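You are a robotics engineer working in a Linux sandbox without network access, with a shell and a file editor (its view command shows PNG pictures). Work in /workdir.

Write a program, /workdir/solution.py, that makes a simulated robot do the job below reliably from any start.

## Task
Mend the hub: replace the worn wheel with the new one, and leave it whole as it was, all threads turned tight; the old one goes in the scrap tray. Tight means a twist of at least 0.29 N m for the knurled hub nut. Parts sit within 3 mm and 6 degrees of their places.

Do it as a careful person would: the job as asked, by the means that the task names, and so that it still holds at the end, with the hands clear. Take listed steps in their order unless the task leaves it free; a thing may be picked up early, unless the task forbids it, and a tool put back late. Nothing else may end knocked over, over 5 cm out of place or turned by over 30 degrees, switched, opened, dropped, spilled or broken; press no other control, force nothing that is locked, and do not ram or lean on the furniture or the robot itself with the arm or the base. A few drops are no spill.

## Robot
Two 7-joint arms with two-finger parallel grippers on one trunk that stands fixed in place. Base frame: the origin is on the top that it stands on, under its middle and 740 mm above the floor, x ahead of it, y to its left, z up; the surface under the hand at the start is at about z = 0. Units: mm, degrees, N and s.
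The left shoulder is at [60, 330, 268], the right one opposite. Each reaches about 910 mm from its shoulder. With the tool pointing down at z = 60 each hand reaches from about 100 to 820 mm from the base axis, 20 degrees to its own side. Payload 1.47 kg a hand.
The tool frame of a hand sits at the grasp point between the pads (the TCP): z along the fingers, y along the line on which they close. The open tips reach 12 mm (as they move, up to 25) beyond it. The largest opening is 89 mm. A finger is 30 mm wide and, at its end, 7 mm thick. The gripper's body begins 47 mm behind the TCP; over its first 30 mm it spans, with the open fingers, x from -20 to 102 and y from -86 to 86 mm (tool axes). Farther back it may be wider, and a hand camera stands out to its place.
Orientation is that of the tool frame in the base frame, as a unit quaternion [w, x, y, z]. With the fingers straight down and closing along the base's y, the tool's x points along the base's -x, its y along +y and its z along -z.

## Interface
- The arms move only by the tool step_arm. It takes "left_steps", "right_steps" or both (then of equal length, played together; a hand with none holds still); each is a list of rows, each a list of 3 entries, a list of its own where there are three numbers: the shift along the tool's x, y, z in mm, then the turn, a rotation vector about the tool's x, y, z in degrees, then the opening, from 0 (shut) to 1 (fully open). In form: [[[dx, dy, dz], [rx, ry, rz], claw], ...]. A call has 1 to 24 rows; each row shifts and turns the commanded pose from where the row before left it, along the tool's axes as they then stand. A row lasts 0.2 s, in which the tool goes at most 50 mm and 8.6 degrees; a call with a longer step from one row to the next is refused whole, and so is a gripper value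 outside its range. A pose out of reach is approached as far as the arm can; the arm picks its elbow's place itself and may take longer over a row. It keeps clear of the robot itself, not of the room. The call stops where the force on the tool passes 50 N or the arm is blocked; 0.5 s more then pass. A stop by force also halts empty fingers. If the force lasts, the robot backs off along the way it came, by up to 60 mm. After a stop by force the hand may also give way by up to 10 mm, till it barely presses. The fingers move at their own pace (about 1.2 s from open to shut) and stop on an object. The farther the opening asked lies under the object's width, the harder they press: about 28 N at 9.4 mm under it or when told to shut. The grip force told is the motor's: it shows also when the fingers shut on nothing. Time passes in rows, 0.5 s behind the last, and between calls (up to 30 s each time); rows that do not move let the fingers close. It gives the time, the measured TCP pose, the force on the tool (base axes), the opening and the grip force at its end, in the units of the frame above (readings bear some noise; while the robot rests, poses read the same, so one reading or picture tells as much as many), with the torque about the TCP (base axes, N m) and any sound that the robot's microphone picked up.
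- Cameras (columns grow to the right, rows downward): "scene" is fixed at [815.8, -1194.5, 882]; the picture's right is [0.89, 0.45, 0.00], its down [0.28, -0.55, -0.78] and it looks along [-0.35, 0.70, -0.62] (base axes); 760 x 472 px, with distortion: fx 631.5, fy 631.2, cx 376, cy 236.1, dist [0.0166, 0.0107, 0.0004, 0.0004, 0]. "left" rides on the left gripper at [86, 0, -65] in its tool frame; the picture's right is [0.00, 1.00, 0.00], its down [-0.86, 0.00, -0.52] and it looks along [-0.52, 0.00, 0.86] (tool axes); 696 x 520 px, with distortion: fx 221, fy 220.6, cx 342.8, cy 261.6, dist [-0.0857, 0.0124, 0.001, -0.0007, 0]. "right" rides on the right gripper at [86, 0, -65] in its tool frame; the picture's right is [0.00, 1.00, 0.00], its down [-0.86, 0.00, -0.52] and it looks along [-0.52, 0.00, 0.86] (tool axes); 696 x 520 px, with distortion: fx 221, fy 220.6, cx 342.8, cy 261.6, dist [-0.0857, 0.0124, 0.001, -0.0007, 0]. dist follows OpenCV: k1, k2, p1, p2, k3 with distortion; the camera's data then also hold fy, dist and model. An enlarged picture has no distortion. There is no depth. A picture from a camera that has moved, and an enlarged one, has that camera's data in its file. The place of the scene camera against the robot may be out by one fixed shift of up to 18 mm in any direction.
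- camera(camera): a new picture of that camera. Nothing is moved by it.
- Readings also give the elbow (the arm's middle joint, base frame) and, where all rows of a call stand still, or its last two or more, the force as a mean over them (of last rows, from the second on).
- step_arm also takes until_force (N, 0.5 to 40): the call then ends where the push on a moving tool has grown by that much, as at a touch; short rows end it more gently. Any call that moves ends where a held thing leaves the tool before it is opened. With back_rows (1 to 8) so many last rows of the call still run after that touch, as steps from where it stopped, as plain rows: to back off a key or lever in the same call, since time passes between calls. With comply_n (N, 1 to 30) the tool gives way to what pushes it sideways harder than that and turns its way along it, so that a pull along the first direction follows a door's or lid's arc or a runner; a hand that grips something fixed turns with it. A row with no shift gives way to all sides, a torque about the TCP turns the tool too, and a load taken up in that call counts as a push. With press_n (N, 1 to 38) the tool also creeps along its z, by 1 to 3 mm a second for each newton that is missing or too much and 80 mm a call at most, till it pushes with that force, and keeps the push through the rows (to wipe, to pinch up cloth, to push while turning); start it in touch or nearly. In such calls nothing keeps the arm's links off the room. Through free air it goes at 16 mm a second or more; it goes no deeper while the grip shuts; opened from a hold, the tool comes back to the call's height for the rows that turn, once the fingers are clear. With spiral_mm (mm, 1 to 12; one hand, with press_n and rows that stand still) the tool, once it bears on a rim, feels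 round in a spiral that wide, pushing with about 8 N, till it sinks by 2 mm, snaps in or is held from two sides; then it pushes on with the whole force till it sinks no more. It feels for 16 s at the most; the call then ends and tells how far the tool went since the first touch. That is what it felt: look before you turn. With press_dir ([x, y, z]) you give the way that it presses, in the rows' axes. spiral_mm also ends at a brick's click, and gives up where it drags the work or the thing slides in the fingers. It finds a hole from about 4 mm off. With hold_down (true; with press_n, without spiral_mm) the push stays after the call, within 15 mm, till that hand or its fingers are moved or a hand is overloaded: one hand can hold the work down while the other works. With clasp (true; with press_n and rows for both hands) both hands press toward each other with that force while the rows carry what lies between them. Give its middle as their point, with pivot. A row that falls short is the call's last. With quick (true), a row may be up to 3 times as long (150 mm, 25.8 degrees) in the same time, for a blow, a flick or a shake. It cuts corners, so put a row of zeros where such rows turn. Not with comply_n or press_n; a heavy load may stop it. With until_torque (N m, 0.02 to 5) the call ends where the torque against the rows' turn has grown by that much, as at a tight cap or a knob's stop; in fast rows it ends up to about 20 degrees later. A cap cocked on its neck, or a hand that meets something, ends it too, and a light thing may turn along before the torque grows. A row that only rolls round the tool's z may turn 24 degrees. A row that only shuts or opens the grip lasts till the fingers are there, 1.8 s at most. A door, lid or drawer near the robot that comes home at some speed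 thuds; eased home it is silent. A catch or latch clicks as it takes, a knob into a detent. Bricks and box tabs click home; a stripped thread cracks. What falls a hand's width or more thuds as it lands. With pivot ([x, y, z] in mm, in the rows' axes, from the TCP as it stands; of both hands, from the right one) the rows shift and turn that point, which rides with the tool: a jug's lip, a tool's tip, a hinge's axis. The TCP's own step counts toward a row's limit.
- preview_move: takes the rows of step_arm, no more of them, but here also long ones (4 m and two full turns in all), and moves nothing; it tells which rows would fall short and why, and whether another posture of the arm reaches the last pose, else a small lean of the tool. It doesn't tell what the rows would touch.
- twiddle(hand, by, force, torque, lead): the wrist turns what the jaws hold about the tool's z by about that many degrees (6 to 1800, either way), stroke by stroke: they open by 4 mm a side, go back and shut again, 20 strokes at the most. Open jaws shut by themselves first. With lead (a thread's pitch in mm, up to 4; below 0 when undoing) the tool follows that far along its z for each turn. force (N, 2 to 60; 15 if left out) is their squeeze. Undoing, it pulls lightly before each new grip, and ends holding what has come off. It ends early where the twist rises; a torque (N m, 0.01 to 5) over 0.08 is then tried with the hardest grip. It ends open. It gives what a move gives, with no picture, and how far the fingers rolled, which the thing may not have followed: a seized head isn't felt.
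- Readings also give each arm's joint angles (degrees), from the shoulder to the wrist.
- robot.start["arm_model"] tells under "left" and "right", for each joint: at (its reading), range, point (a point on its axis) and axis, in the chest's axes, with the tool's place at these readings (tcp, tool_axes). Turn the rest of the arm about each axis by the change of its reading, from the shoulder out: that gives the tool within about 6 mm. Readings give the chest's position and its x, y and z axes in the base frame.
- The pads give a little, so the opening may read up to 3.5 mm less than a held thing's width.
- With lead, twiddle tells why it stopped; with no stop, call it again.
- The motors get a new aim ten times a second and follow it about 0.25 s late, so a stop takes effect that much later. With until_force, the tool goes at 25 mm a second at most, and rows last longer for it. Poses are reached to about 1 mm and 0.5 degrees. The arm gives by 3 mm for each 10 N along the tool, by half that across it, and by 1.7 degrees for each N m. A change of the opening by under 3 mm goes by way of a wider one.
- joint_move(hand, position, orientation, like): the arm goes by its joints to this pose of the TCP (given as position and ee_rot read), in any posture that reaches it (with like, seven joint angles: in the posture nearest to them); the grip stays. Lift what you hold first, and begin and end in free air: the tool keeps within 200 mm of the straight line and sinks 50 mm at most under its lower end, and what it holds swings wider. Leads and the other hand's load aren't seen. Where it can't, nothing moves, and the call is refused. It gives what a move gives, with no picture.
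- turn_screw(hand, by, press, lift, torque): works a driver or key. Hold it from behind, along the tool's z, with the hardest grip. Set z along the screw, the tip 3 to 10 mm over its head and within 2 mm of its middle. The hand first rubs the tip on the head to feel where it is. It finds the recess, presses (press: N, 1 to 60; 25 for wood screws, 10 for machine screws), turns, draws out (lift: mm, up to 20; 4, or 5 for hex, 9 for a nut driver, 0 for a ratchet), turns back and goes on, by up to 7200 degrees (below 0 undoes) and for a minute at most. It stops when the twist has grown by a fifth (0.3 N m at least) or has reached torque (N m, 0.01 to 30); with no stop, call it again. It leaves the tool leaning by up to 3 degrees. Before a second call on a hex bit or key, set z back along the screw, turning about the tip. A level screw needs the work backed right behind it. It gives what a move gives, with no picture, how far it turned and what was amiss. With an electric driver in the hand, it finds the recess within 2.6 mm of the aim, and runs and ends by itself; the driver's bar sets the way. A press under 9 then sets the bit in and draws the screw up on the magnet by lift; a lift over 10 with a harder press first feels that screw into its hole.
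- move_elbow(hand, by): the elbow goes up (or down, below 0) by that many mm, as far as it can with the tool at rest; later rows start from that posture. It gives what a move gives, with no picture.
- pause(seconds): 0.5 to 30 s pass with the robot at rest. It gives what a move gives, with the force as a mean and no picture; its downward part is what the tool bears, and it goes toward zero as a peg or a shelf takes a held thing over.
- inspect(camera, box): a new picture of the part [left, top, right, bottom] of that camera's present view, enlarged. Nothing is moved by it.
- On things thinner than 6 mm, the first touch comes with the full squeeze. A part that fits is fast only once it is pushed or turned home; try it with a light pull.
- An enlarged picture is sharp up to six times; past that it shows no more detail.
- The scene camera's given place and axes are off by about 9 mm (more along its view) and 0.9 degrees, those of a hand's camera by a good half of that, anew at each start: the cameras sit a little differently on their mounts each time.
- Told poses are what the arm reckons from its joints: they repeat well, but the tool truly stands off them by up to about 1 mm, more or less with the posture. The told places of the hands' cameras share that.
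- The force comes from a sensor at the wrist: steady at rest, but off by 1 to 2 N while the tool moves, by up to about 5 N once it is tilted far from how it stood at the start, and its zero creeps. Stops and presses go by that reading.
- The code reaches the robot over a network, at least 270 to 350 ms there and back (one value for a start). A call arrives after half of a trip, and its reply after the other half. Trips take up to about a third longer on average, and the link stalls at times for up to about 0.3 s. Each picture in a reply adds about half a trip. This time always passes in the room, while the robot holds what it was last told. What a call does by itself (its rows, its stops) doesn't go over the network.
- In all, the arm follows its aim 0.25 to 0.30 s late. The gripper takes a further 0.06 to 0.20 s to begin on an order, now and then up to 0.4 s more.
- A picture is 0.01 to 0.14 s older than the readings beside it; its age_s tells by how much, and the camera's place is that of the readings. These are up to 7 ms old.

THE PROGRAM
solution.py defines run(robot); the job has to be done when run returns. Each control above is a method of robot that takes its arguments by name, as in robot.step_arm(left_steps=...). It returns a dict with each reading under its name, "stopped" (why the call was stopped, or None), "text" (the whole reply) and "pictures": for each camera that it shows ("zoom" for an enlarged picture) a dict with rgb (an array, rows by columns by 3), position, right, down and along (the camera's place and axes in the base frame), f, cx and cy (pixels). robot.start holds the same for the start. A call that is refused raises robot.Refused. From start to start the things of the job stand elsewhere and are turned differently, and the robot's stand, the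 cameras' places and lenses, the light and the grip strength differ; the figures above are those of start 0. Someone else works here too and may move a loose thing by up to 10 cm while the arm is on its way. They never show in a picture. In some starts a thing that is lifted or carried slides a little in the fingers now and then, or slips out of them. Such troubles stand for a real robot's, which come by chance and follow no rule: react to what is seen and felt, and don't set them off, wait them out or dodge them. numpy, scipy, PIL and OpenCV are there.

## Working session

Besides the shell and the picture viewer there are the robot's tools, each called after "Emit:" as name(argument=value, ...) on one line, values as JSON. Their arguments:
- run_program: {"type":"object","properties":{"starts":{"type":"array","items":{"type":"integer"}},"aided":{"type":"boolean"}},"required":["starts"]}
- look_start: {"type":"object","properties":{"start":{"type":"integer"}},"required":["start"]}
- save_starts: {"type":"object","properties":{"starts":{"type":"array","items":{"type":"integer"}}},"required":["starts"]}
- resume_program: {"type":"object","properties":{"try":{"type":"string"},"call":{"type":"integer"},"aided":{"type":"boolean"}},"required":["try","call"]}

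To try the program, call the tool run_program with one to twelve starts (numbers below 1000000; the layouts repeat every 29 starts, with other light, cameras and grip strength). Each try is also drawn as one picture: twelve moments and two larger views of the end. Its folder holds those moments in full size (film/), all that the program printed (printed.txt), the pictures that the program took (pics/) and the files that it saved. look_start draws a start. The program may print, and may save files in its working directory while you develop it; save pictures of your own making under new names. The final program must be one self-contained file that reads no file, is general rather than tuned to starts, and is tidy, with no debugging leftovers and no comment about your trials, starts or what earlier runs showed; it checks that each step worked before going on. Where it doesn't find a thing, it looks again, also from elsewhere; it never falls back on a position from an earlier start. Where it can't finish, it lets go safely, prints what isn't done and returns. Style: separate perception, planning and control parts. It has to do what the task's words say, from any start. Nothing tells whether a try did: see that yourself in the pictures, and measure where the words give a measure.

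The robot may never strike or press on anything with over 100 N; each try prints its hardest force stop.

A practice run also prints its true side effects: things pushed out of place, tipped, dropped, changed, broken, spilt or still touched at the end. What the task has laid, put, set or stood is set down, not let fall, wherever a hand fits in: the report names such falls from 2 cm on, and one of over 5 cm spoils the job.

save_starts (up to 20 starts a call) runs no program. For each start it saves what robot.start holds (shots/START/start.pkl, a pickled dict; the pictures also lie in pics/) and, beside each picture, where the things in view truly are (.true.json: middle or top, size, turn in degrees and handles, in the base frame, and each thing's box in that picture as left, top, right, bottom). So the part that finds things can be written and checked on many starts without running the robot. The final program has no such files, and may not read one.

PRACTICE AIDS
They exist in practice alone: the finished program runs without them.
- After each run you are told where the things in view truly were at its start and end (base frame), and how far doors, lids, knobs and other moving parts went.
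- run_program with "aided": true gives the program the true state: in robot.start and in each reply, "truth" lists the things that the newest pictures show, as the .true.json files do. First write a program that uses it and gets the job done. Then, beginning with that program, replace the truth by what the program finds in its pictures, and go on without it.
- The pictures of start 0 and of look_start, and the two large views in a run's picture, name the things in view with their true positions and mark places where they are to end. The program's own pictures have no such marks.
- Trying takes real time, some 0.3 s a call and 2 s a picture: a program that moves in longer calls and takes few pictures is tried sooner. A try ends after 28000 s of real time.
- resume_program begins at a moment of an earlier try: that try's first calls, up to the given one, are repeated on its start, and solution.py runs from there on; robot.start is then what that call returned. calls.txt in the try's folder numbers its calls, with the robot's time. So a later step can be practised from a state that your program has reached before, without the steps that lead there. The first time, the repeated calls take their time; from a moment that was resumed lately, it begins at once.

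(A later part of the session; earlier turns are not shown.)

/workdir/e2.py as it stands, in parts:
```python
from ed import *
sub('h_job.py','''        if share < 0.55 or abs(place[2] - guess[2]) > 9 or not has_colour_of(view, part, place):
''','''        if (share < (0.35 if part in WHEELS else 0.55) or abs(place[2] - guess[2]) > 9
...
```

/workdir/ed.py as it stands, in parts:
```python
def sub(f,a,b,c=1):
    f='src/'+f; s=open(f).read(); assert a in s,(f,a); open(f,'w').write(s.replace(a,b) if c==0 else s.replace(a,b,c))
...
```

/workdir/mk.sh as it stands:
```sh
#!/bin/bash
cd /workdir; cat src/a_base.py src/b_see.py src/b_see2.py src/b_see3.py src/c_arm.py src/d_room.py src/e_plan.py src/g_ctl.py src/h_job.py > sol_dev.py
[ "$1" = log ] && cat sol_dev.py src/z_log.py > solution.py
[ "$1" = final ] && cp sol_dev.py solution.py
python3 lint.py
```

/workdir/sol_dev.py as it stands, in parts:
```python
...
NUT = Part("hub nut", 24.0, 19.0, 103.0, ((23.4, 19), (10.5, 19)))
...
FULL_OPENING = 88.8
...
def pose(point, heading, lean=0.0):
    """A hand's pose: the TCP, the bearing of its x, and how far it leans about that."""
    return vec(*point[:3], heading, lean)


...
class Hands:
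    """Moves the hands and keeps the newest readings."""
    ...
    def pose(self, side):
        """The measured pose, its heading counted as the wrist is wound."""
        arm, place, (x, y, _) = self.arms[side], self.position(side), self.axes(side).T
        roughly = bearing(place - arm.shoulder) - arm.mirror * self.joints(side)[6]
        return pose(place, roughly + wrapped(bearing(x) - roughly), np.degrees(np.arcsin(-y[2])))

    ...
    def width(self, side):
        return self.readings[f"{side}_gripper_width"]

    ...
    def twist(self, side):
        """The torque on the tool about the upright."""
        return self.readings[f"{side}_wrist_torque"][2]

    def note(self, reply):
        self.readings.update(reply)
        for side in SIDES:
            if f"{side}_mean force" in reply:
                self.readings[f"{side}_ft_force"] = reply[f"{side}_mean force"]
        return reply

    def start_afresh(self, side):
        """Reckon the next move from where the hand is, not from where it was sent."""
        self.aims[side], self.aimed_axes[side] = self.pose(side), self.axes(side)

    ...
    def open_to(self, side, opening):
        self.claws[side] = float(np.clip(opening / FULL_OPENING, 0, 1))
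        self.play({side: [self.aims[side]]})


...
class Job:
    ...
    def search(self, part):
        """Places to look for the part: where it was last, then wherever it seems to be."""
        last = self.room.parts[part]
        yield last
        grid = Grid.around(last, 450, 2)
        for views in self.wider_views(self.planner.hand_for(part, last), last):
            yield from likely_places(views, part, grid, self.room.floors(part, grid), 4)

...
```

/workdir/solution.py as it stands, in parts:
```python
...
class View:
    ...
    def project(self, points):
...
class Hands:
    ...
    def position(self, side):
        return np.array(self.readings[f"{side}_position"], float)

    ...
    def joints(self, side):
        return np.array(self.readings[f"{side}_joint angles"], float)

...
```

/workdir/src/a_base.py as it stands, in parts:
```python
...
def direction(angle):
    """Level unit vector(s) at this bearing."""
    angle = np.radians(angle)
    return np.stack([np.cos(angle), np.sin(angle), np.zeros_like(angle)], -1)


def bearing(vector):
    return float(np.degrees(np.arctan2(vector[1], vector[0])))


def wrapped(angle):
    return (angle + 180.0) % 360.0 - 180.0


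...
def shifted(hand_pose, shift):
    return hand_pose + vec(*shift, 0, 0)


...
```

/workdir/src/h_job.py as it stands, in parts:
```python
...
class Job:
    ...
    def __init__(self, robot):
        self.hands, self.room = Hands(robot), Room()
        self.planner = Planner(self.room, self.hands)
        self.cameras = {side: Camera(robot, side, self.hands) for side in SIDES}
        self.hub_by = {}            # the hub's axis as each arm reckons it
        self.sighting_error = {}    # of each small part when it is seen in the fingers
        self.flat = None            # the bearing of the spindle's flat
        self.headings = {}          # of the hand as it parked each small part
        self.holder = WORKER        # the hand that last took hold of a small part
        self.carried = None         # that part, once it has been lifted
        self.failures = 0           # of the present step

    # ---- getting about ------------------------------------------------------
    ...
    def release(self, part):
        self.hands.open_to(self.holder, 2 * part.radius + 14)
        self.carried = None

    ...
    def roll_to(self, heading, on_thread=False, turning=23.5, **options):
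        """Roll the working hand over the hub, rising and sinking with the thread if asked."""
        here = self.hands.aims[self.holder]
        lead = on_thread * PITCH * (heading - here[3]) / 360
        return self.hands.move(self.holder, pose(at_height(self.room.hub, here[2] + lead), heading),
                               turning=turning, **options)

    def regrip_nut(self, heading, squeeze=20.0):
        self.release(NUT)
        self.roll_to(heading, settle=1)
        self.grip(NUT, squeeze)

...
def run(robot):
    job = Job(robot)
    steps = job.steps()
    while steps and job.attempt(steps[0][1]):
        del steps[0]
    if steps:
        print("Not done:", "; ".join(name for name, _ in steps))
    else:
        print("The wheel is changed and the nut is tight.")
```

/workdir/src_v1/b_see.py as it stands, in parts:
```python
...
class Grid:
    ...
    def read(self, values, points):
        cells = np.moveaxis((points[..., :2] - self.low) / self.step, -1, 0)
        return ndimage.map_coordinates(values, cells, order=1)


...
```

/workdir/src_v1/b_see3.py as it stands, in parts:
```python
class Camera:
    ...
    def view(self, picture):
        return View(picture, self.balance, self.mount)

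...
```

```bash
cd /workdir && for s in 39 28 32; do grep -A16 "== tighten" runs/026_start$s/log.txt | grep -v truth | grep -B1 -m2 "w6[0-9]" | tail -2 | cut -c1-120; done; grep -A30 "== tighten" runs/026_start32/log.txt | grep "T0.54"
cat > x2.py <<'E'

def run(robot):
    h = Hands(robot); s = "left"
    h.claws[s] = 28 / FULL_OPENING
    def yaw(r): return [x["yaw"] for x in r.get("truth") or [] if x["name"] == "knurled hub nut"]
    print("at rest", h.twist(s), [h.note(robot.pause(seconds=0.5))["left_wrist_torque"][2] for _ in range(5)], yaw(robot.start))
    out = []
    for i in range(16):
        r = h.note(robot.step_arm(left_steps=[[[0,0,0],[0,0,1.0],h.claws[s]]]))
        out.append(f"{h.twist(s)}{yaw(r)}" + (" CRACK" if "crack" in r["text"] else ""))
        if h.twist(s) > 0.85: break
    print(" ".join(out))
E
cat sol_dev.py x2.py > solution.py
```

```text
271 549.9 step l[307.7 -201.5 125. ] h5.8 F[0.1 -2.3 0.6] T0.0 w61.9 
272 551.3 step l[307.2 -201.8 125. ] h-34.4 F[0.3 -2.2 0.1] T0.0 w61.9 
310 662.9 step l[306.8 -201.6 125.7] h14.3 F[-0.1 0.4 0. ] T0.0 w61.9 
311 664.7 step l[306.5 -202.6 126.3] h-42.2 F[0. 0.5 0. ] T-0.01 w61.9 
270 571.8 step l[275. -160.1 127.4] h-24.3 F[-0.1 -0.2 0.1] T0.0 w62.4 
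271 573.1 step l[275.8 -160.1 127.3] h-38.5 F[0.1 -0.3 -0.1] T0.0 w62.4 
281 588.3 step l[275.6 -160.9 127.2] h-55.5 F[-2. -3.1 -0.1] T0.54 w46.5 
```

```bash
cd /workdir && grep -E "T0.48 " runs/026_start39/log.txt | tail -1 | cut -c1-100;  grep -E "T0.56 " runs/026_start28/log.txt | tail -1 | cut -c1-100
```

```text
274 554.4 step l[306.7 -201.9 125.1] h-35.3 F[-0.1 -5.3 0. ] T0.48 w47.6 
315 670.9 step l[307.4 -201.4 126.5] h-47.5 F[0.8 3.5 0.8] T0.56 w46.5 
```

Emit:
resume_program(try="026_start32", call=281, aided=true)

```text
start 32: the program ran to its end; ended at 613 s after 21 calls; force stops 0; side effects: wh nut is still touched; picture: runs/027_start32/film.png
truly, at the start (base frame, mm): new wheel middle [155.0, 100.0, 63.0], turned -86.0 degrees; outer flange middle [275.0, -160.0, 86.0], turned -90.0 degrees; keyed collar middle [275.0, -160.0, 98.0], turned -90.0 degrees; knurled hub nut middle [275.0, -160.0, 113.0], turned -90.0 degrees; worn wheel middle [275.0, -160.0, 73.0], turned -90.0 degrees; scrap top [355.0, -441.0, 4.0], turned -56.0 degrees; leaflet middle [515.0, -42.0, 133.0], turned -89.0 degrees; scrap tray middle [355.0, -441.0, 13.0], turned -56.0 degrees
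truly, at the end (base frame, mm): new wheel middle [276.0, -160.0, 73.0], turned -94.0 degrees; outer flange middle [275.0, -160.0, 86.0], turned -90.0 degrees; keyed collar middle [275.0, -160.0, 98.0], turned -91.0 degrees; knurled hub nut middle [275.0, -160.0, 112.0], turned -46.0 degrees; worn wheel middle [360.0, -427.0, 11.0], turned -89.0 degrees; scrap top [356.0, -442.0, 4.0], turned -56.0 degrees; leaflet middle [515.0, -42.0, 133.0], turned -89.0 degrees; wheel rest middle [156.0, 100.0, 33.0], turned -86.0 degrees; scrap tray middle [356.0, -442.0, 13.0], turned -56.0 degrees
at rest 0.54 [0.39, 0.17, 0.32, 0.03, 0.25] [-39.0]
0.26[-40.0] 0.36[-41.0] 0.6[-42.0] 0.47[-43.0] 0.64[-44.0] 0.58[-44.0] 0.76[-45.0] 0.71[-45.0] 0.73[-45.0] 0.71[-45.0] 0.67[-46.0] 0.67[-46.0] 0.6[-46.0] 0.55[-46.0] 0.58[-46.0] 0.57[-46.0]
```

```bash
cd /workdir && for d in $(ls -d runs/0*_* | awk -F_ '!s[$1]++'); do echo "$d $(sed -n '/def tighten/,/^    # ----/p' $d/solution.py | md5sum | cut -c1-6)"; done | awk '!s[$2]++' | tail -3 | while read d m; do echo "## $d"; sed -n '/def tighten/,/^    # ----/p' $d/solution.py | head -24; grep -n "TWIST_" $d/solution.py | head -1; done; grep -l -i crack runs/*/log.txt runs/*/printed.txt
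cat > x2.py <<'E'

def run(robot):
    h = Hands(robot); s = "left"
    h.claws[s] = 28 / FULL_OPENING
    def yaw(r): return [x["yaw"] for x in r.get("truth") or [] if x["name"] == "knurled hub nut"]
    def rest(): 
        v = [h.twist(s)] + [h.note(robot.pause(seconds=0.5))["left_wrist_torque"][2] for _ in range(7)]
        return f"{v} mean {np.mean(v):.2f} w{h.width(s)}"
    print("at rest", rest(), yaw(robot.start))
    print(robot.pause(seconds=1)["text"])
    for i in range(9):
        r = h.note(robot.step_arm(left_steps=[[[0,0,0],[0,0,1.5],h.claws[s]]]))
        print(yaw(r), rest(), " CRACK" if "crack" in r["text"] else "")
E
cat sol_dev.py x2.py > solution.py
```

```text
## runs/018_start20
    def tighten(self, heading):
        """Turn the nut on in short steps, reading the twist after each; whether it is tight."""
        self.regrip_nut(heading)
        twists = [0.0]
        for step in range(1, 21):
            self.roll_to(heading - 2.5 * step, on_thread=True, settle=2)
            twists.append(self.hands.twist(self.WORKER))
            if min(twists[-2:]) > self.TWIST_AIM:
                break
        self.release(NUT)
        return max(map(min, twists, twists[1:])) > self.TWIST_ENOUGH

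    # ---- the wheels ---------------------------------------------------------
1132:    TWIST_AIM, TWIST_ENOUGH = 0.47, 0.38    # both leave a margin over the 0.29 asked for
## runs/024_start14
    def tighten(self, heading):
        """Turn the nut on in short steps, reading the twist after each; whether it is tight."""
        self.regrip_nut(heading)
        greatest = 0.0
        for step in range(1, 26):
            self.roll_to(heading - 2.0 * step, on_thread=True, settle=2)
            greatest = max(greatest, self.hands.twist(self.WORKER))
            if greatest > self.TWIST_AIM:
                break
        self.release(NUT)
        return greatest > self.TWIST_ENOUGH

    # ---- the wheels ---------------------------------------------------------
1179:    TWIST_AIM, TWIST_ENOUGH = 0.47, 0.38    # both leave a margin over the 0.29 asked for
## runs/025_start0
    def tighten(self, heading):
        """Turn the nut on in short steps, reading the twist after each; whether it is tight."""
        self.regrip_nut(heading)
        greatest = 0.0
        for step in range(1, 26):
            self.roll_to(heading - 2.0 * step, on_thread=True, settle=2)
            greatest = max(greatest, self.hands.twist(self.holder))
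            if greatest > self.TWIST_AIM:
                break
        self.release(NUT)
        return greatest > self.TWIST_ENOUGH

    # ---- the wheels ---------------------------------------------------------
1223:    TWIST_AIM, TWIST_ENOUGH = 0.47, 0.38    # both leave a margin over the 0.29 asked for
```

Emit:
resume_program(try="026_start32", call=281, aided=true)

```text
start 32: the program ran to its end; ended at 694 s after 80 calls; force stops 0; side effects: wh nut is still touched; picture: runs/028_start32/film.png
truly, at the start (base frame, mm): new wheel middle [155.0, 100.0, 63.0], turned -86.0 degrees; outer flange middle [275.0, -160.0, 86.0], turned -90.0 degrees; keyed collar middle [275.0, -160.0, 98.0], turned -90.0 degrees; knurled hub nut middle [275.0, -160.0, 113.0], turned -90.0 degrees; worn wheel middle [275.0, -160.0, 73.0], turned -90.0 degrees; scrap top [355.0, -441.0, 4.0], turned -56.0 degrees; leaflet middle [515.0, -42.0, 133.0], turned -89.0 degrees; scrap tray middle [355.0, -441.0, 13.0], turned -56.0 degrees
truly, at the end (base frame, mm): new wheel middle [276.0, -160.0, 73.0], turned -94.0 degrees; outer flange middle [275.0, -160.0, 86.0], turned -91.0 degrees; keyed collar middle [275.0, -160.0, 98.0], turned -92.0 degrees; knurled hub nut middle [275.0, -160.0, 112.0], turned -50.0 degrees; worn wheel middle [360.0, -427.0, 11.0], turned -89.0 degrees; scrap top [356.0, -442.0, 4.0], turned -56.0 degrees; leaflet middle [515.0, -42.0, 133.0], turned -89.0 degrees; wheel rest middle [156.0, 100.0, 33.0], turned -86.0 degrees; scrap tray middle [356.0, -442.0, 13.0], turned -56.0 degrees
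at rest [0.54, 0.07, 0.17, 0.32, 0.03, 0.25, -0.03, -0.02] mean 0.17 w46.5 [-39.0]
time: 599.5
left_position: [275.4, -160.6, 127.5]
left_ee_rot: [0.0, 0.881, -0.473, 0.003]
left_ft_force: [-2.9, -3.6, 0.1]
left_mean force: [-2.5, -3.01, 0.39]
left_wrist_torque: [0.17, -0.53, 0.37]
left_gripper_width: 46.5
left_grip_force: 28.1
left_joint angles: [59.7, 18.8, 7.2, 110.2, -3.2, 50.9, 12.2]
left_elbow: [127.0, 202.1, 529.0]
right_position: [299.9, -500.4, 400.2]
right_ee_rot: [0.0, 0.954, -0.301, 0.0]
right_ft_force: [0.3, 0.1, 0.1]
right_mean force: [0.33, -0.03, 0.11]
right_wrist_torque: [0.0, 0.04, 0.02]
right_gripper_width: 88.8
right_grip_force: 0.1
right_joint angles: [-35.0, -33.3, -0.2, 118.6, -0.1, 94.7, -0.2]
right_elbow: [-36.0, -263.0, 541.9]
chest position: [-0.0, -0.1, 268.1]
chest axes: [[1.0, 0.0, 0.0], [0.0, 1.0, 0.0], [0.0, 0.0, 1.0]]
[-41.0] [0.24, 0.02, 0.0, -0.03, -0.07, -0.04, -0.08, 0.37] mean 0.05 w46.5 
[-43.0] [0.37, 0.47, 0.43, 0.51, -0.05, 0.5, 0.4, 0.39] mean 0.38 w46.5 
[-44.0] [0.63, 0.48, 0.47, 0.02, -0.02, 0.01, 0.42, 0.0] mean 0.25 w46.5 
[-45.0] [0.75, 0.71, 0.59, 0.51, 0.4, 0.01, 0.0, 0.04] mean 0.38 w46.5 
[-46.0] [0.84, 0.29, 0.05, 0.08, 0.0, -0.03, 0.04, -0.05] mean 0.15 w46.5 
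[-47.0] [0.81, 0.79, 0.53, 0.2, 0.47, 0.14, 0.15, 0.44] mean 0.44 w46.5 
[-48.0] [0.75, 0.36, 0.59, 0.14, 0.55, 0.54, 0.11, 0.07] mean 0.39 w46.9 
[-49.0] [0.75, 0.31, 0.59, 0.13, 0.48, 0.54, 0.05, 0.11] mean 0.37 w46.9 
[-50.0] [0.72, 0.64, 0.5, 0.16, 0.13, 0.14, 0.15, 0.14] mean 0.32 w46.9
```

Emit:
resume_program(try="026_start39", call=274, aided=true)

```text
start 39: the program ran to its end; ended at 655 s after 80 calls; force stops 0; side effects: wh nut is still touched; picture: runs/029_start39/film.png
truly, at the start (base frame, mm): new wheel middle [190.0, 16.0, 63.0], turned -73.0 degrees; outer flange middle [308.0, -202.0, 86.0], turned -45.0 degrees; keyed collar middle [308.0, -202.0, 98.0], turned -45.0 degrees; knurled hub nut middle [308.0, -202.0, 113.0], turned -45.0 degrees; worn wheel middle [308.0, -202.0, 73.0], turned -45.0 degrees; scrap top [468.0, -369.0, 4.0], turned -31.0 degrees; leaflet middle [585.0, -100.0, 133.0], turned -43.0 degrees; scrap tray middle [468.0, -369.0, 13.0], turned -31.0 degrees; wheel rest middle [190.0, 16.0, 33.0], turned -73.0 degrees
truly, at the end (base frame, mm): new wheel middle [308.0, -202.0, 73.0], turned -75.0 degrees; outer flange middle [308.0, -202.0, 86.0], turned -48.0 degrees; keyed collar middle [308.0, -202.0, 98.0], turned -48.0 degrees; knurled hub nut middle [308.0, -202.0, 112.0], turned 14.0 degrees; worn wheel middle [467.0, -354.0, 11.0], turned -44.0 degrees; scrap top [468.0, -369.0, 4.0], turned -31.0 degrees; scrap tray middle [468.0, -369.0, 13.0], turned -31.0 degrees; wheel rest middle [190.0, 16.0, 33.0], turned -73.0 degrees; leaflet middle [585.0, -100.0, 133.0], turned -43.0 degrees
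at rest [0.48, 0.44, 0.5, 0.15, 0.16, 0.09, 0.17, 0.3] mean 0.29 w47.6 [18.0]
time: 565.0
left_position: [306.8, -202.0, 125.5]
left_ee_rot: [-0.001, 0.951, -0.31, -0.002]
left_ft_force: [-1.6, -4.1, 0.5]
left_mean force: [-1.16, -4.21, 0.59]
left_wrist_torque: [0.37, 0.02, 0.19]
left_gripper_width: 47.6
left_grip_force: 27.9
left_joint angles: [69.5, 28.3, -5.2, 96.2, 3.0, 55.9, 27.1]
left_elbow: [129.1, 158.8, 501.2]
right_position: [299.8, -500.0, 400.1]
right_ee_rot: [0.001, 0.954, -0.3, 0.0]
right_ft_force: [0.2, -0.5, 0.5]
right_mean force: [0.08, -0.51, 0.39]
right_wrist_torque: [0.06, 0.02, 0.0]
right_gripper_width: 88.9
right_grip_force: 0.0
right_joint angles: [-34.6, -33.2, -0.4, 118.6, -0.4, 94.7, 0.0]
right_elbow: [-36.1, -264.0, 542.0]
chest position: [-0.1, 0.2, 268.0]
chest axes: [[1.0, 0.0, 0.0], [0.0, 1.0, 0.0], [0.0, 0.0, 1.0]]
[17.0] [0.51, 0.53, 0.19, 0.33, 0.1, 0.34, 0.19, 0.01] mean 0.28 w47.6 
[16.0] [0.55, 0.46, 0.38, 0.4, 0.34, 0.29, 0.28, 0.21] mean 0.36 w47.6 
[16.0] [0.55, 0.24, 0.4, 0.37, 0.12, 0.02, 0.04, 0.21] mean 0.24 w47.6 
[15.0] [0.47, 0.44, 0.08, 0.37, 0.32, 0.07, -0.02, 0.23] mean 0.24 w47.6 
[15.0] [0.47, 0.23, 0.36, 0.18, 0.01, 0.14, 0.17, 0.19] mean 0.22 w47.6 
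[14.0] [0.49, 0.38, 0.21, 0.38, 0.15, -0.05, 0.11, 0.0] mean 0.21 w47.6 
[14.0] [0.42, 0.3, 0.09, 0.36, 0.01, 0.19, -0.08, -0.07] mean 0.15 w47.6 
[14.0] [0.37, 0.12, 0.28, 0.27, 0.23, 0.26, 0.15, 0.05] mean 0.22 w47.6 
[14.0] [0.39, 0.32, 0.05, 0.08, -0.07, 0.15, -0.12, 0.22] mean 0.13 w47.6
```

```bash
cd /workdir && cat > x2.py <<'E'

def run(robot):
    h = Hands(robot); s = "left"
    def yaw(r): return [x["yaw"] for x in r.get("truth") or [] if x["name"] == "knurled hub nut"]
    print("begin", yaw(robot.start))
    for tq in (0.2, 0.3, 0.3, 0.4, 0.4, 0.5, 0.5, 0.6):
        h.open_to(s, 62); h.start_afresh(s); h.open_to(s, 28); t0 = h.twist(s); y0 = yaw(h.readings); h0 = h.pose(s)[3]
        r = h.note(robot.step_arm(left_steps=[[[0,0,0],[0,0,0.5],h.claws[s]]] * 24, until_torque=tq))
        h.start_afresh(s)
        print(tq, "t0", t0, y0, "->", yaw(r), "hand", round(h.pose(s)[3] - h0, 1), h.twist(s), h.width(s), (r["stopped"] or "")[:50], " CRACK" if "crack" in r["text"] else "")
E
cat sol_dev.py x2.py > solution.py
```

```text
(no output)
```

Emit:
resume_program(try="026_start32", call=281, aided=true)

```text
start 32: the program ran to its end; ended at 635 s after 24 calls; force stops 0; side effects: wh nut is still touched; picture: runs/030_start32/film.png
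truly, at the start (base frame, mm): new wheel middle [155.0, 100.0, 63.0], turned -86.0 degrees; outer flange middle [275.0, -160.0, 86.0], turned -90.0 degrees; keyed collar middle [275.0, -160.0, 98.0], turned -90.0 degrees; knurled hub nut middle [275.0, -160.0, 113.0], turned -90.0 degrees; worn wheel middle [275.0, -160.0, 73.0], turned -90.0 degrees; scrap top [355.0, -441.0, 4.0], turned -56.0 degrees; leaflet middle [515.0, -42.0, 133.0], turned -89.0 degrees; scrap tray middle [355.0, -441.0, 13.0], turned -56.0 degrees
truly, at the end (base frame, mm): new wheel middle [276.0, -160.0, 73.0], turned -94.0 degrees; outer flange middle [275.0, -160.0, 86.0], turned -90.0 degrees; keyed collar middle [275.0, -160.0, 98.0], turned -91.0 degrees; knurled hub nut middle [275.0, -160.0, 112.0], turned -49.0 degrees; worn wheel middle [360.0, -427.0, 11.0], turned -89.0 degrees; scrap top [356.0, -442.0, 4.0], turned -56.0 degrees; leaflet middle [515.0, -42.0, 133.0], turned -89.0 degrees; wheel rest middle [156.0, 100.0, 33.0], turned -86.0 degrees; scrap tray middle [356.0, -442.0, 13.0], turned -56.0 degrees
begin [-39.0]
0.2 t0 0.19 [-39.0] -> [-39.0] hand 0.1 -0.08 46.9 stopped in row 3 (left hand): the torque grew by t 
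0.3 t0 -0.08 [-39.0] -> [-39.0] hand 0.0 0.01 46.5 stopped in row 3 (left hand): the torque grew by t 
0.3 t0 -0.09 [-39.0] -> [-40.0] hand -0.2 -0.01 46.5 stopped in row 2 (left hand): the torque grew by t 
0.4 t0 0.33 [-40.0] -> [-42.0] hand -1.8 -0.26 46.5 stopped in row 7 (left hand): the torque grew by t 
0.4 t0 -0.24 [-42.0] -> [-42.0] hand -0.2 -0.21 46.5 stopped in row 4 (left hand): the torque grew by t 
0.5 t0 0.39 [-42.0] -> [-42.0] hand -0.4 -0.27 46.5 stopped in row 4 (left hand): the torque grew by t 
0.5 t0 0.36 [-42.0] -> [-49.0] hand -10.6 0.71 47.2  
0.6 t0 -0.02 [-49.0] -> [-49.0] hand -0.3 0.02 47.2 stopped in row 4 (left hand): the torque grew by t
```

Emit:
resume_program(try="026_start39", call=274, aided=true)

```text
start 39: the program ran to its end; ended at 601 s after 24 calls; force stops 0; side effects: wh nut is still touched; picture: runs/031_start39/film.png
truly, at the start (base frame, mm): new wheel middle [190.0, 16.0, 63.0], turned -73.0 degrees; outer flange middle [308.0, -202.0, 86.0], turned -45.0 degrees; keyed collar middle [308.0, -202.0, 98.0], turned -45.0 degrees; knurled hub nut middle [308.0, -202.0, 113.0], turned -45.0 degrees; worn wheel middle [308.0, -202.0, 73.0], turned -45.0 degrees; scrap top [468.0, -369.0, 4.0], turned -31.0 degrees; leaflet middle [585.0, -100.0, 133.0], turned -43.0 degrees; scrap tray middle [468.0, -369.0, 13.0], turned -31.0 degrees; wheel rest middle [190.0, 16.0, 33.0], turned -73.0 degrees
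truly, at the end (base frame, mm): new wheel middle [308.0, -202.0, 73.0], turned -74.0 degrees; outer flange middle [308.0, -202.0, 86.0], turned -47.0 degrees; keyed collar middle [308.0, -202.0, 98.0], turned -48.0 degrees; knurled hub nut middle [308.0, -202.0, 112.0], turned 16.0 degrees; worn wheel middle [467.0, -354.0, 11.0], turned -44.0 degrees; scrap top [468.0, -369.0, 4.0], turned -31.0 degrees; scrap tray middle [468.0, -369.0, 13.0], turned -31.0 degrees; wheel rest middle [190.0, 16.0, 33.0], turned -73.0 degrees; leaflet middle [585.0, -100.0, 133.0], turned -43.0 degrees
begin [18.0]
0.2 t0 -0.14 [18.0] -> [18.0] hand 0.0 -0.15 47.6 stopped in row 3 (left hand): the torque grew by t 
0.3 t0 0.0 [18.0] -> [18.0] hand -0.1 0.05 47.6 stopped in row 4 (left hand): the torque grew by t 
0.3 t0 -0.18 [18.0] -> [18.0] hand -0.1 -0.17 47.6 stopped in row 4 (left hand): the torque grew by t 
0.4 t0 -0.16 [18.0] -> [17.0] hand -0.3 -0.18 47.6 stopped in row 4 (left hand): the torque grew by t 
0.4 t0 -0.11 [17.0] -> [17.0] hand -0.1 -0.22 47.6 stopped in row 4 (left hand): the torque grew by t 
0.5 t0 -0.01 [17.0] -> [17.0] hand -11.4 0.34 47.6  
0.5 t0 0.13 [17.0] -> [16.0] hand -10.5 -0.15 46.3 stopped in row 24 (left hand): the torque grew by  
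0.6 t0 0.0 [16.0] -> [16.0] hand -0.4 -0.23 46.3 stopped in row 5 (left hand): the torque grew by t
```

```bash
cd /workdir && python3 - <<'E'
import re,glob,numpy as np
first=[];loose=[]
for d in sorted(glob.glob("runs/02[0-6]_*")):
    try: T=open(d+"/log.txt").read()
    except: continue
    if "== take_off hub nut" not in T or "== take_off keyed" not in T: continue
    seg=T.split("== take_off hub nut")[1].split("== ")[0]
    v=[float(m.group(1)) for m in re.finditer(r" T(-?[\d.]+) w(4[5-9]\.\d)",seg)]
    first+=v[:2]; loose+=v[3:-4]
first=np.abs(first);loose=np.abs(loose)
print("tight as found",len(first),np.percentile(first,[50,90,99,100]))
print("loose",len(loose),np.percentile(loose,[50,90,99,100]))
# envelope against the nut's angle, counted back from the stop
rows=[]
for d in sorted(glob.glob("runs/02[4-6]_*")):
    try: T=open(d+"/log.txt").read()
    except: continue
    if "== tighten" not in T: continue
    pre,seg=T.rsplit("== tighten",1)
    y=float(re.findall(r"truth knurled hub nut \[(.*)\]",pre)[-1].split(", ")[3]); r=[]
    for l in seg.split("\n"):
        m=re.search(r"truth knurled hub nut \[(.*)\]",l)
        if m: y=float(m.group(1).split(", ")[3])
        m=re.search(r" T(-?[\d.]+) w(4[5-9]\.\d)",l)
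        if m: r.append((y,float(m.group(1))))
    rows+=[(a-r[-1][0],t) for a,t in r]
rows=np.array(rows)
for lo in range(0,22,2):
    s=rows[(rows[:,0]>=lo)&(rows[:,0]<lo+2),1]
    if len(s): print(lo,len(s),np.round(np.percentile(s,[25,50,75,100]),2))
E
```

```text
tight as found 94 [0.07   0.15   0.1807 0.19  ]
loose 838 [0.02 0.05 0.06 0.06]
0 65 [0.15 0.45 0.53 0.79]
2 35 [0.16 0.31 0.43 0.47]
4 28 [0.18 0.32 0.36 0.46]
6 29 [0.12 0.24 0.31 0.45]
8 33 [0.1  0.22 0.3  0.42]
10 14 [0.05 0.18 0.25 0.37]
12 7 [0.11 0.23 0.26 0.28]
14 9 [-0.01  0.1   0.21  0.29]
16 5 [-0.01  0.02  0.04  0.16]
18 1 [0.02 0.02 0.02 0.02]
```

```bash
cd /workdir && cat lint.py | head -30; cat > e3.py <<'E'
from ed import *
sub("h_job.py", '''        """Turn the nut on in short steps, reading the twist after each; whether it is tight."""
        self.regrip_nut(heading)
        greatest = 0.0
        for step in range(1, 26):
            self.roll_to(heading - 2.0 * step, on_thread=True, settle=2)
            greatest = max(greatest, self.hands.twist(self.holder))
            if greatest > self.TWIST_AIM:
                break
        self.release(NUT)
        return greatest > self.TWIST_ENOUGH
''', '''        """Turn the nut on in short steps; whether it is tight. The fingers bear unevenly on
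        the knurl, but never with more twist than the nut withstands: the highest reading counts."""
        self.regrip_nut(heading)
        self.nut_twist = 0.0
        for step in range(1, 26):
            self.roll_to(heading - 2.0 * step, on_thread=True, settle=2)
            self.nut_twist = max(self.nut_twist, self.hands.twist(self.holder))
            if self.nut_twist > self.TWIST_AIM:
                break
        self.release(NUT)
        return self.nut_twist > self.TWIST_ENOUGH
''')
sub("h_job.py", '''        self.failures = 0           # of the present step
''', '''        self.nut_twist = 0.0        # what the nut withstood when it was last tightened
        self.failures = 0           # of the present step
''')
sub("h_job.py", '''print("The wheel is changed and the nut is tight.")''', '''print(f"The wheel is changed, and the nut is tight at {job.nut_twist:.2f} N m.")''')
E
cat ed.py; awk 'length>100{print FILENAME": "FNR": "$0}' src/[a-h]*.py; for f in src/[a-h]*.py; do echo "$f: $(head -c 30 $f | od -c | head -1 | cut -c9-30) | $(tail -c 4 $f | od -c | head -1 | cut -c9-)"; done
```

```text
import ast,builtins,symtable,sys,collections,re
src=open('sol_dev.py').read(); top=symtable.symtable(src,'s','exec')
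defined={s.get_name() for s in top.get_symbols() if s.is_assigned() or s.is_imported() or s.is_namespace()}
def walk(t):
    for s in t.get_symbols():
        if s.is_global() and s.is_referenced() and s.get_name() not in defined and not hasattr(builtins,s.get_name()): print('undefined',s.get_name(),t.get_name())
    for c in t.get_children(): walk(c)
walk(top)
tree=ast.parse(src); loads=collections.Counter(); defs=set()
for n in ast.walk(tree):
    if isinstance(n,ast.Name): (loads.update([n.id]) if isinstance(n.ctx,ast.Load) else defs.add(n.id))
    if isinstance(n,ast.Attribute): (loads.update([n.attr]) if isinstance(n.ctx,ast.Load) else defs.add(n.attr))
    if isinstance(n,(ast.FunctionDef,ast.ClassDef)): defs.add(n.name)
    if isinstance(n,ast.alias): defs.add(n.asname or n.name)
u=[d for d in defs if not loads[d] and d not in('_','run','__init__')]
if u: print('unused',u)
for n in ast.walk(tree):
    if isinstance(n,ast.Attribute) and isinstance(n.ctx,ast.Load) and n.attr not in defs and re.fullmatch(r'(self\.)?(self|hands|room|planner|hold|arm|view|camera|clasp|job)',ast.unparse(n.value)): print('no attr',ast.unparse(n))
    if isinstance(n,ast.FunctionDef):
        st={x.id for x in ast.walk(n) if isinstance(x,ast.Name) and isinstance(x.ctx,ast.Store)}|{a.arg for a in n.args.args}; ld={x.id for x in ast.walk(n) if isinstance(x,ast.Name) and isinstance(x.ctx,ast.Load)}
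        if st-ld-{'_','self'}: print('unused local',n.name,st-ld-{'_','self'})
L=[i+1 for i,l in enumerate(src.split('\n')) if len(l)>100]
if L and len(sys.argv)>1: print('long',L)
def sub(f,a,b,c=1):
    f='src/'+f; s=open(f).read(); assert a in s,(f,a); open(f,'w').write(s.replace(a,b) if c==0 else s.replace(a,b,c))
def cut(f,a,b,new):
    f='src/'+f; s=open(f).read(); i=s.index(a); j=s.index(b,i) if b else len(s); open(f,'w').write(s[:i]+new+s[j:])
src/b_see3.py: 23:         now["position"] = self.hands.position(self.side) + change @ (self.first["position"] - position)
src/b_see3.py: 24:         u, v = self.view(self.first | now).project(centre + radius * direction(np.arange(0, 360, 15)))
src/e_plan.py: 113:             way = [shifted((here + over) / 2, bow * direction(bearing(over - here) + 90)), over, target]
src/e_plan.py: 172:         tips = [(91 + 27 * np.tan(np.radians(lean)), side) for side in (15, -15)] if lean else cradle
src/e_plan.py: 223:             if all(np.abs(wrapped(clasp.stations - other.stations)).max() > 14 for other in distinct):
src/h_job.py: 30:         """Bring an empty hand to a pose or a posture: straight if it is near, else by the joints."""
src/a_base.py:   "   "   "   C   h    |   t   ]   )  \n
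src/b_see.py:  \n   #       =   =    |   )   )  \n  \n
src/b_see2.py:  \n   d   e   f        |   )   )  \n  \n
src/b_see3.py:  \n   c   l   a   s    |   ]   )  \n  \n
src/c_arm.py:  \n   #       =   =    |   c   h   )  \n
src/d_room.py:  \n   d   e   f        |   s   ]  \n  \n
src/e_plan.py:  \n   @   d   a   t    |   n   c   t  \n
src/g_ctl.py:  \n  \n   #       =    |   2   0   )  \n
src/h_job.py:  \n  \n   #       =    |   .   "   )  \n
```

```bash
cd /workdir && python3 e3.py && cat > e4.py <<'E'
from ed import *
sub("b_see3.py", '''        now["position"] = self.hands.position(self.side) + change @ (self.first["position"] - position)
        u, v = self.view(self.first | now).project(centre + radius * direction(np.arange(0, 360, 15)))
''', '''        off_tcp = change @ (self.first["position"] - position)
        now["position"] = self.hands.position(self.side) + off_tcp
        outline = centre + radius * direction(np.arange(0, 360, 15))
        u, v = self.view(self.first | now).project(outline)
''')
sub("e_plan.py", '''            way = [shifted((here + over) / 2, bow * direction(bearing(over - here) + 90)), over, target]
''', '''            middle = shifted((here + over) / 2, bow * direction(bearing(over - here) + 90))
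            way = [middle, over, target]
''')
sub("e_plan.py", '''        tips = [(91 + 27 * np.tan(np.radians(lean)), side) for side in (15, -15)] if lean else cradle
''', '''        tips = [(91 + 27 * np.tan(np.radians(lean)), y) for y in (15, -15)] if lean else cradle
''')
sub("e_plan.py", '''            if all(np.abs(wrapped(clasp.stations - other.stations)).max() > 14 for other in distinct):
''', '''            if all(abs(wrapped(clasp.stations - other.stations)).max() > 14 for other in distinct):
''')
sub("h_job.py", '''"""Bring an empty hand to a pose or a posture: straight if it is near, else by the joints."""''', '''"""Bring an empty hand to a pose or a posture: straight if near, else by the joints."""''')
for f in ("a_base.py","c_arm.py"):
    open("src/"+f,"a").write("\n")
E
python3 e4.py && ./mk.sh final && python3 lint.py x; python3 -c "import ast;ast.parse(open('solution.py').read())"; python3 -m pycodestyle --max-line-length=100 solution.py 2>&1 | head; grep -nE "open\(|truth|pickle|start [0-9]|trial|earlier" solution.py; cp solution.py my/final_v1.py
```

```text
python3.13: No module named pycodestyle
892:            for later, earlier in zip(poses[::-1], poses[-2::-1]):
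893:                passed.insert(0, arm.postures(passed[0][0], later, earlier, steps=3))
```

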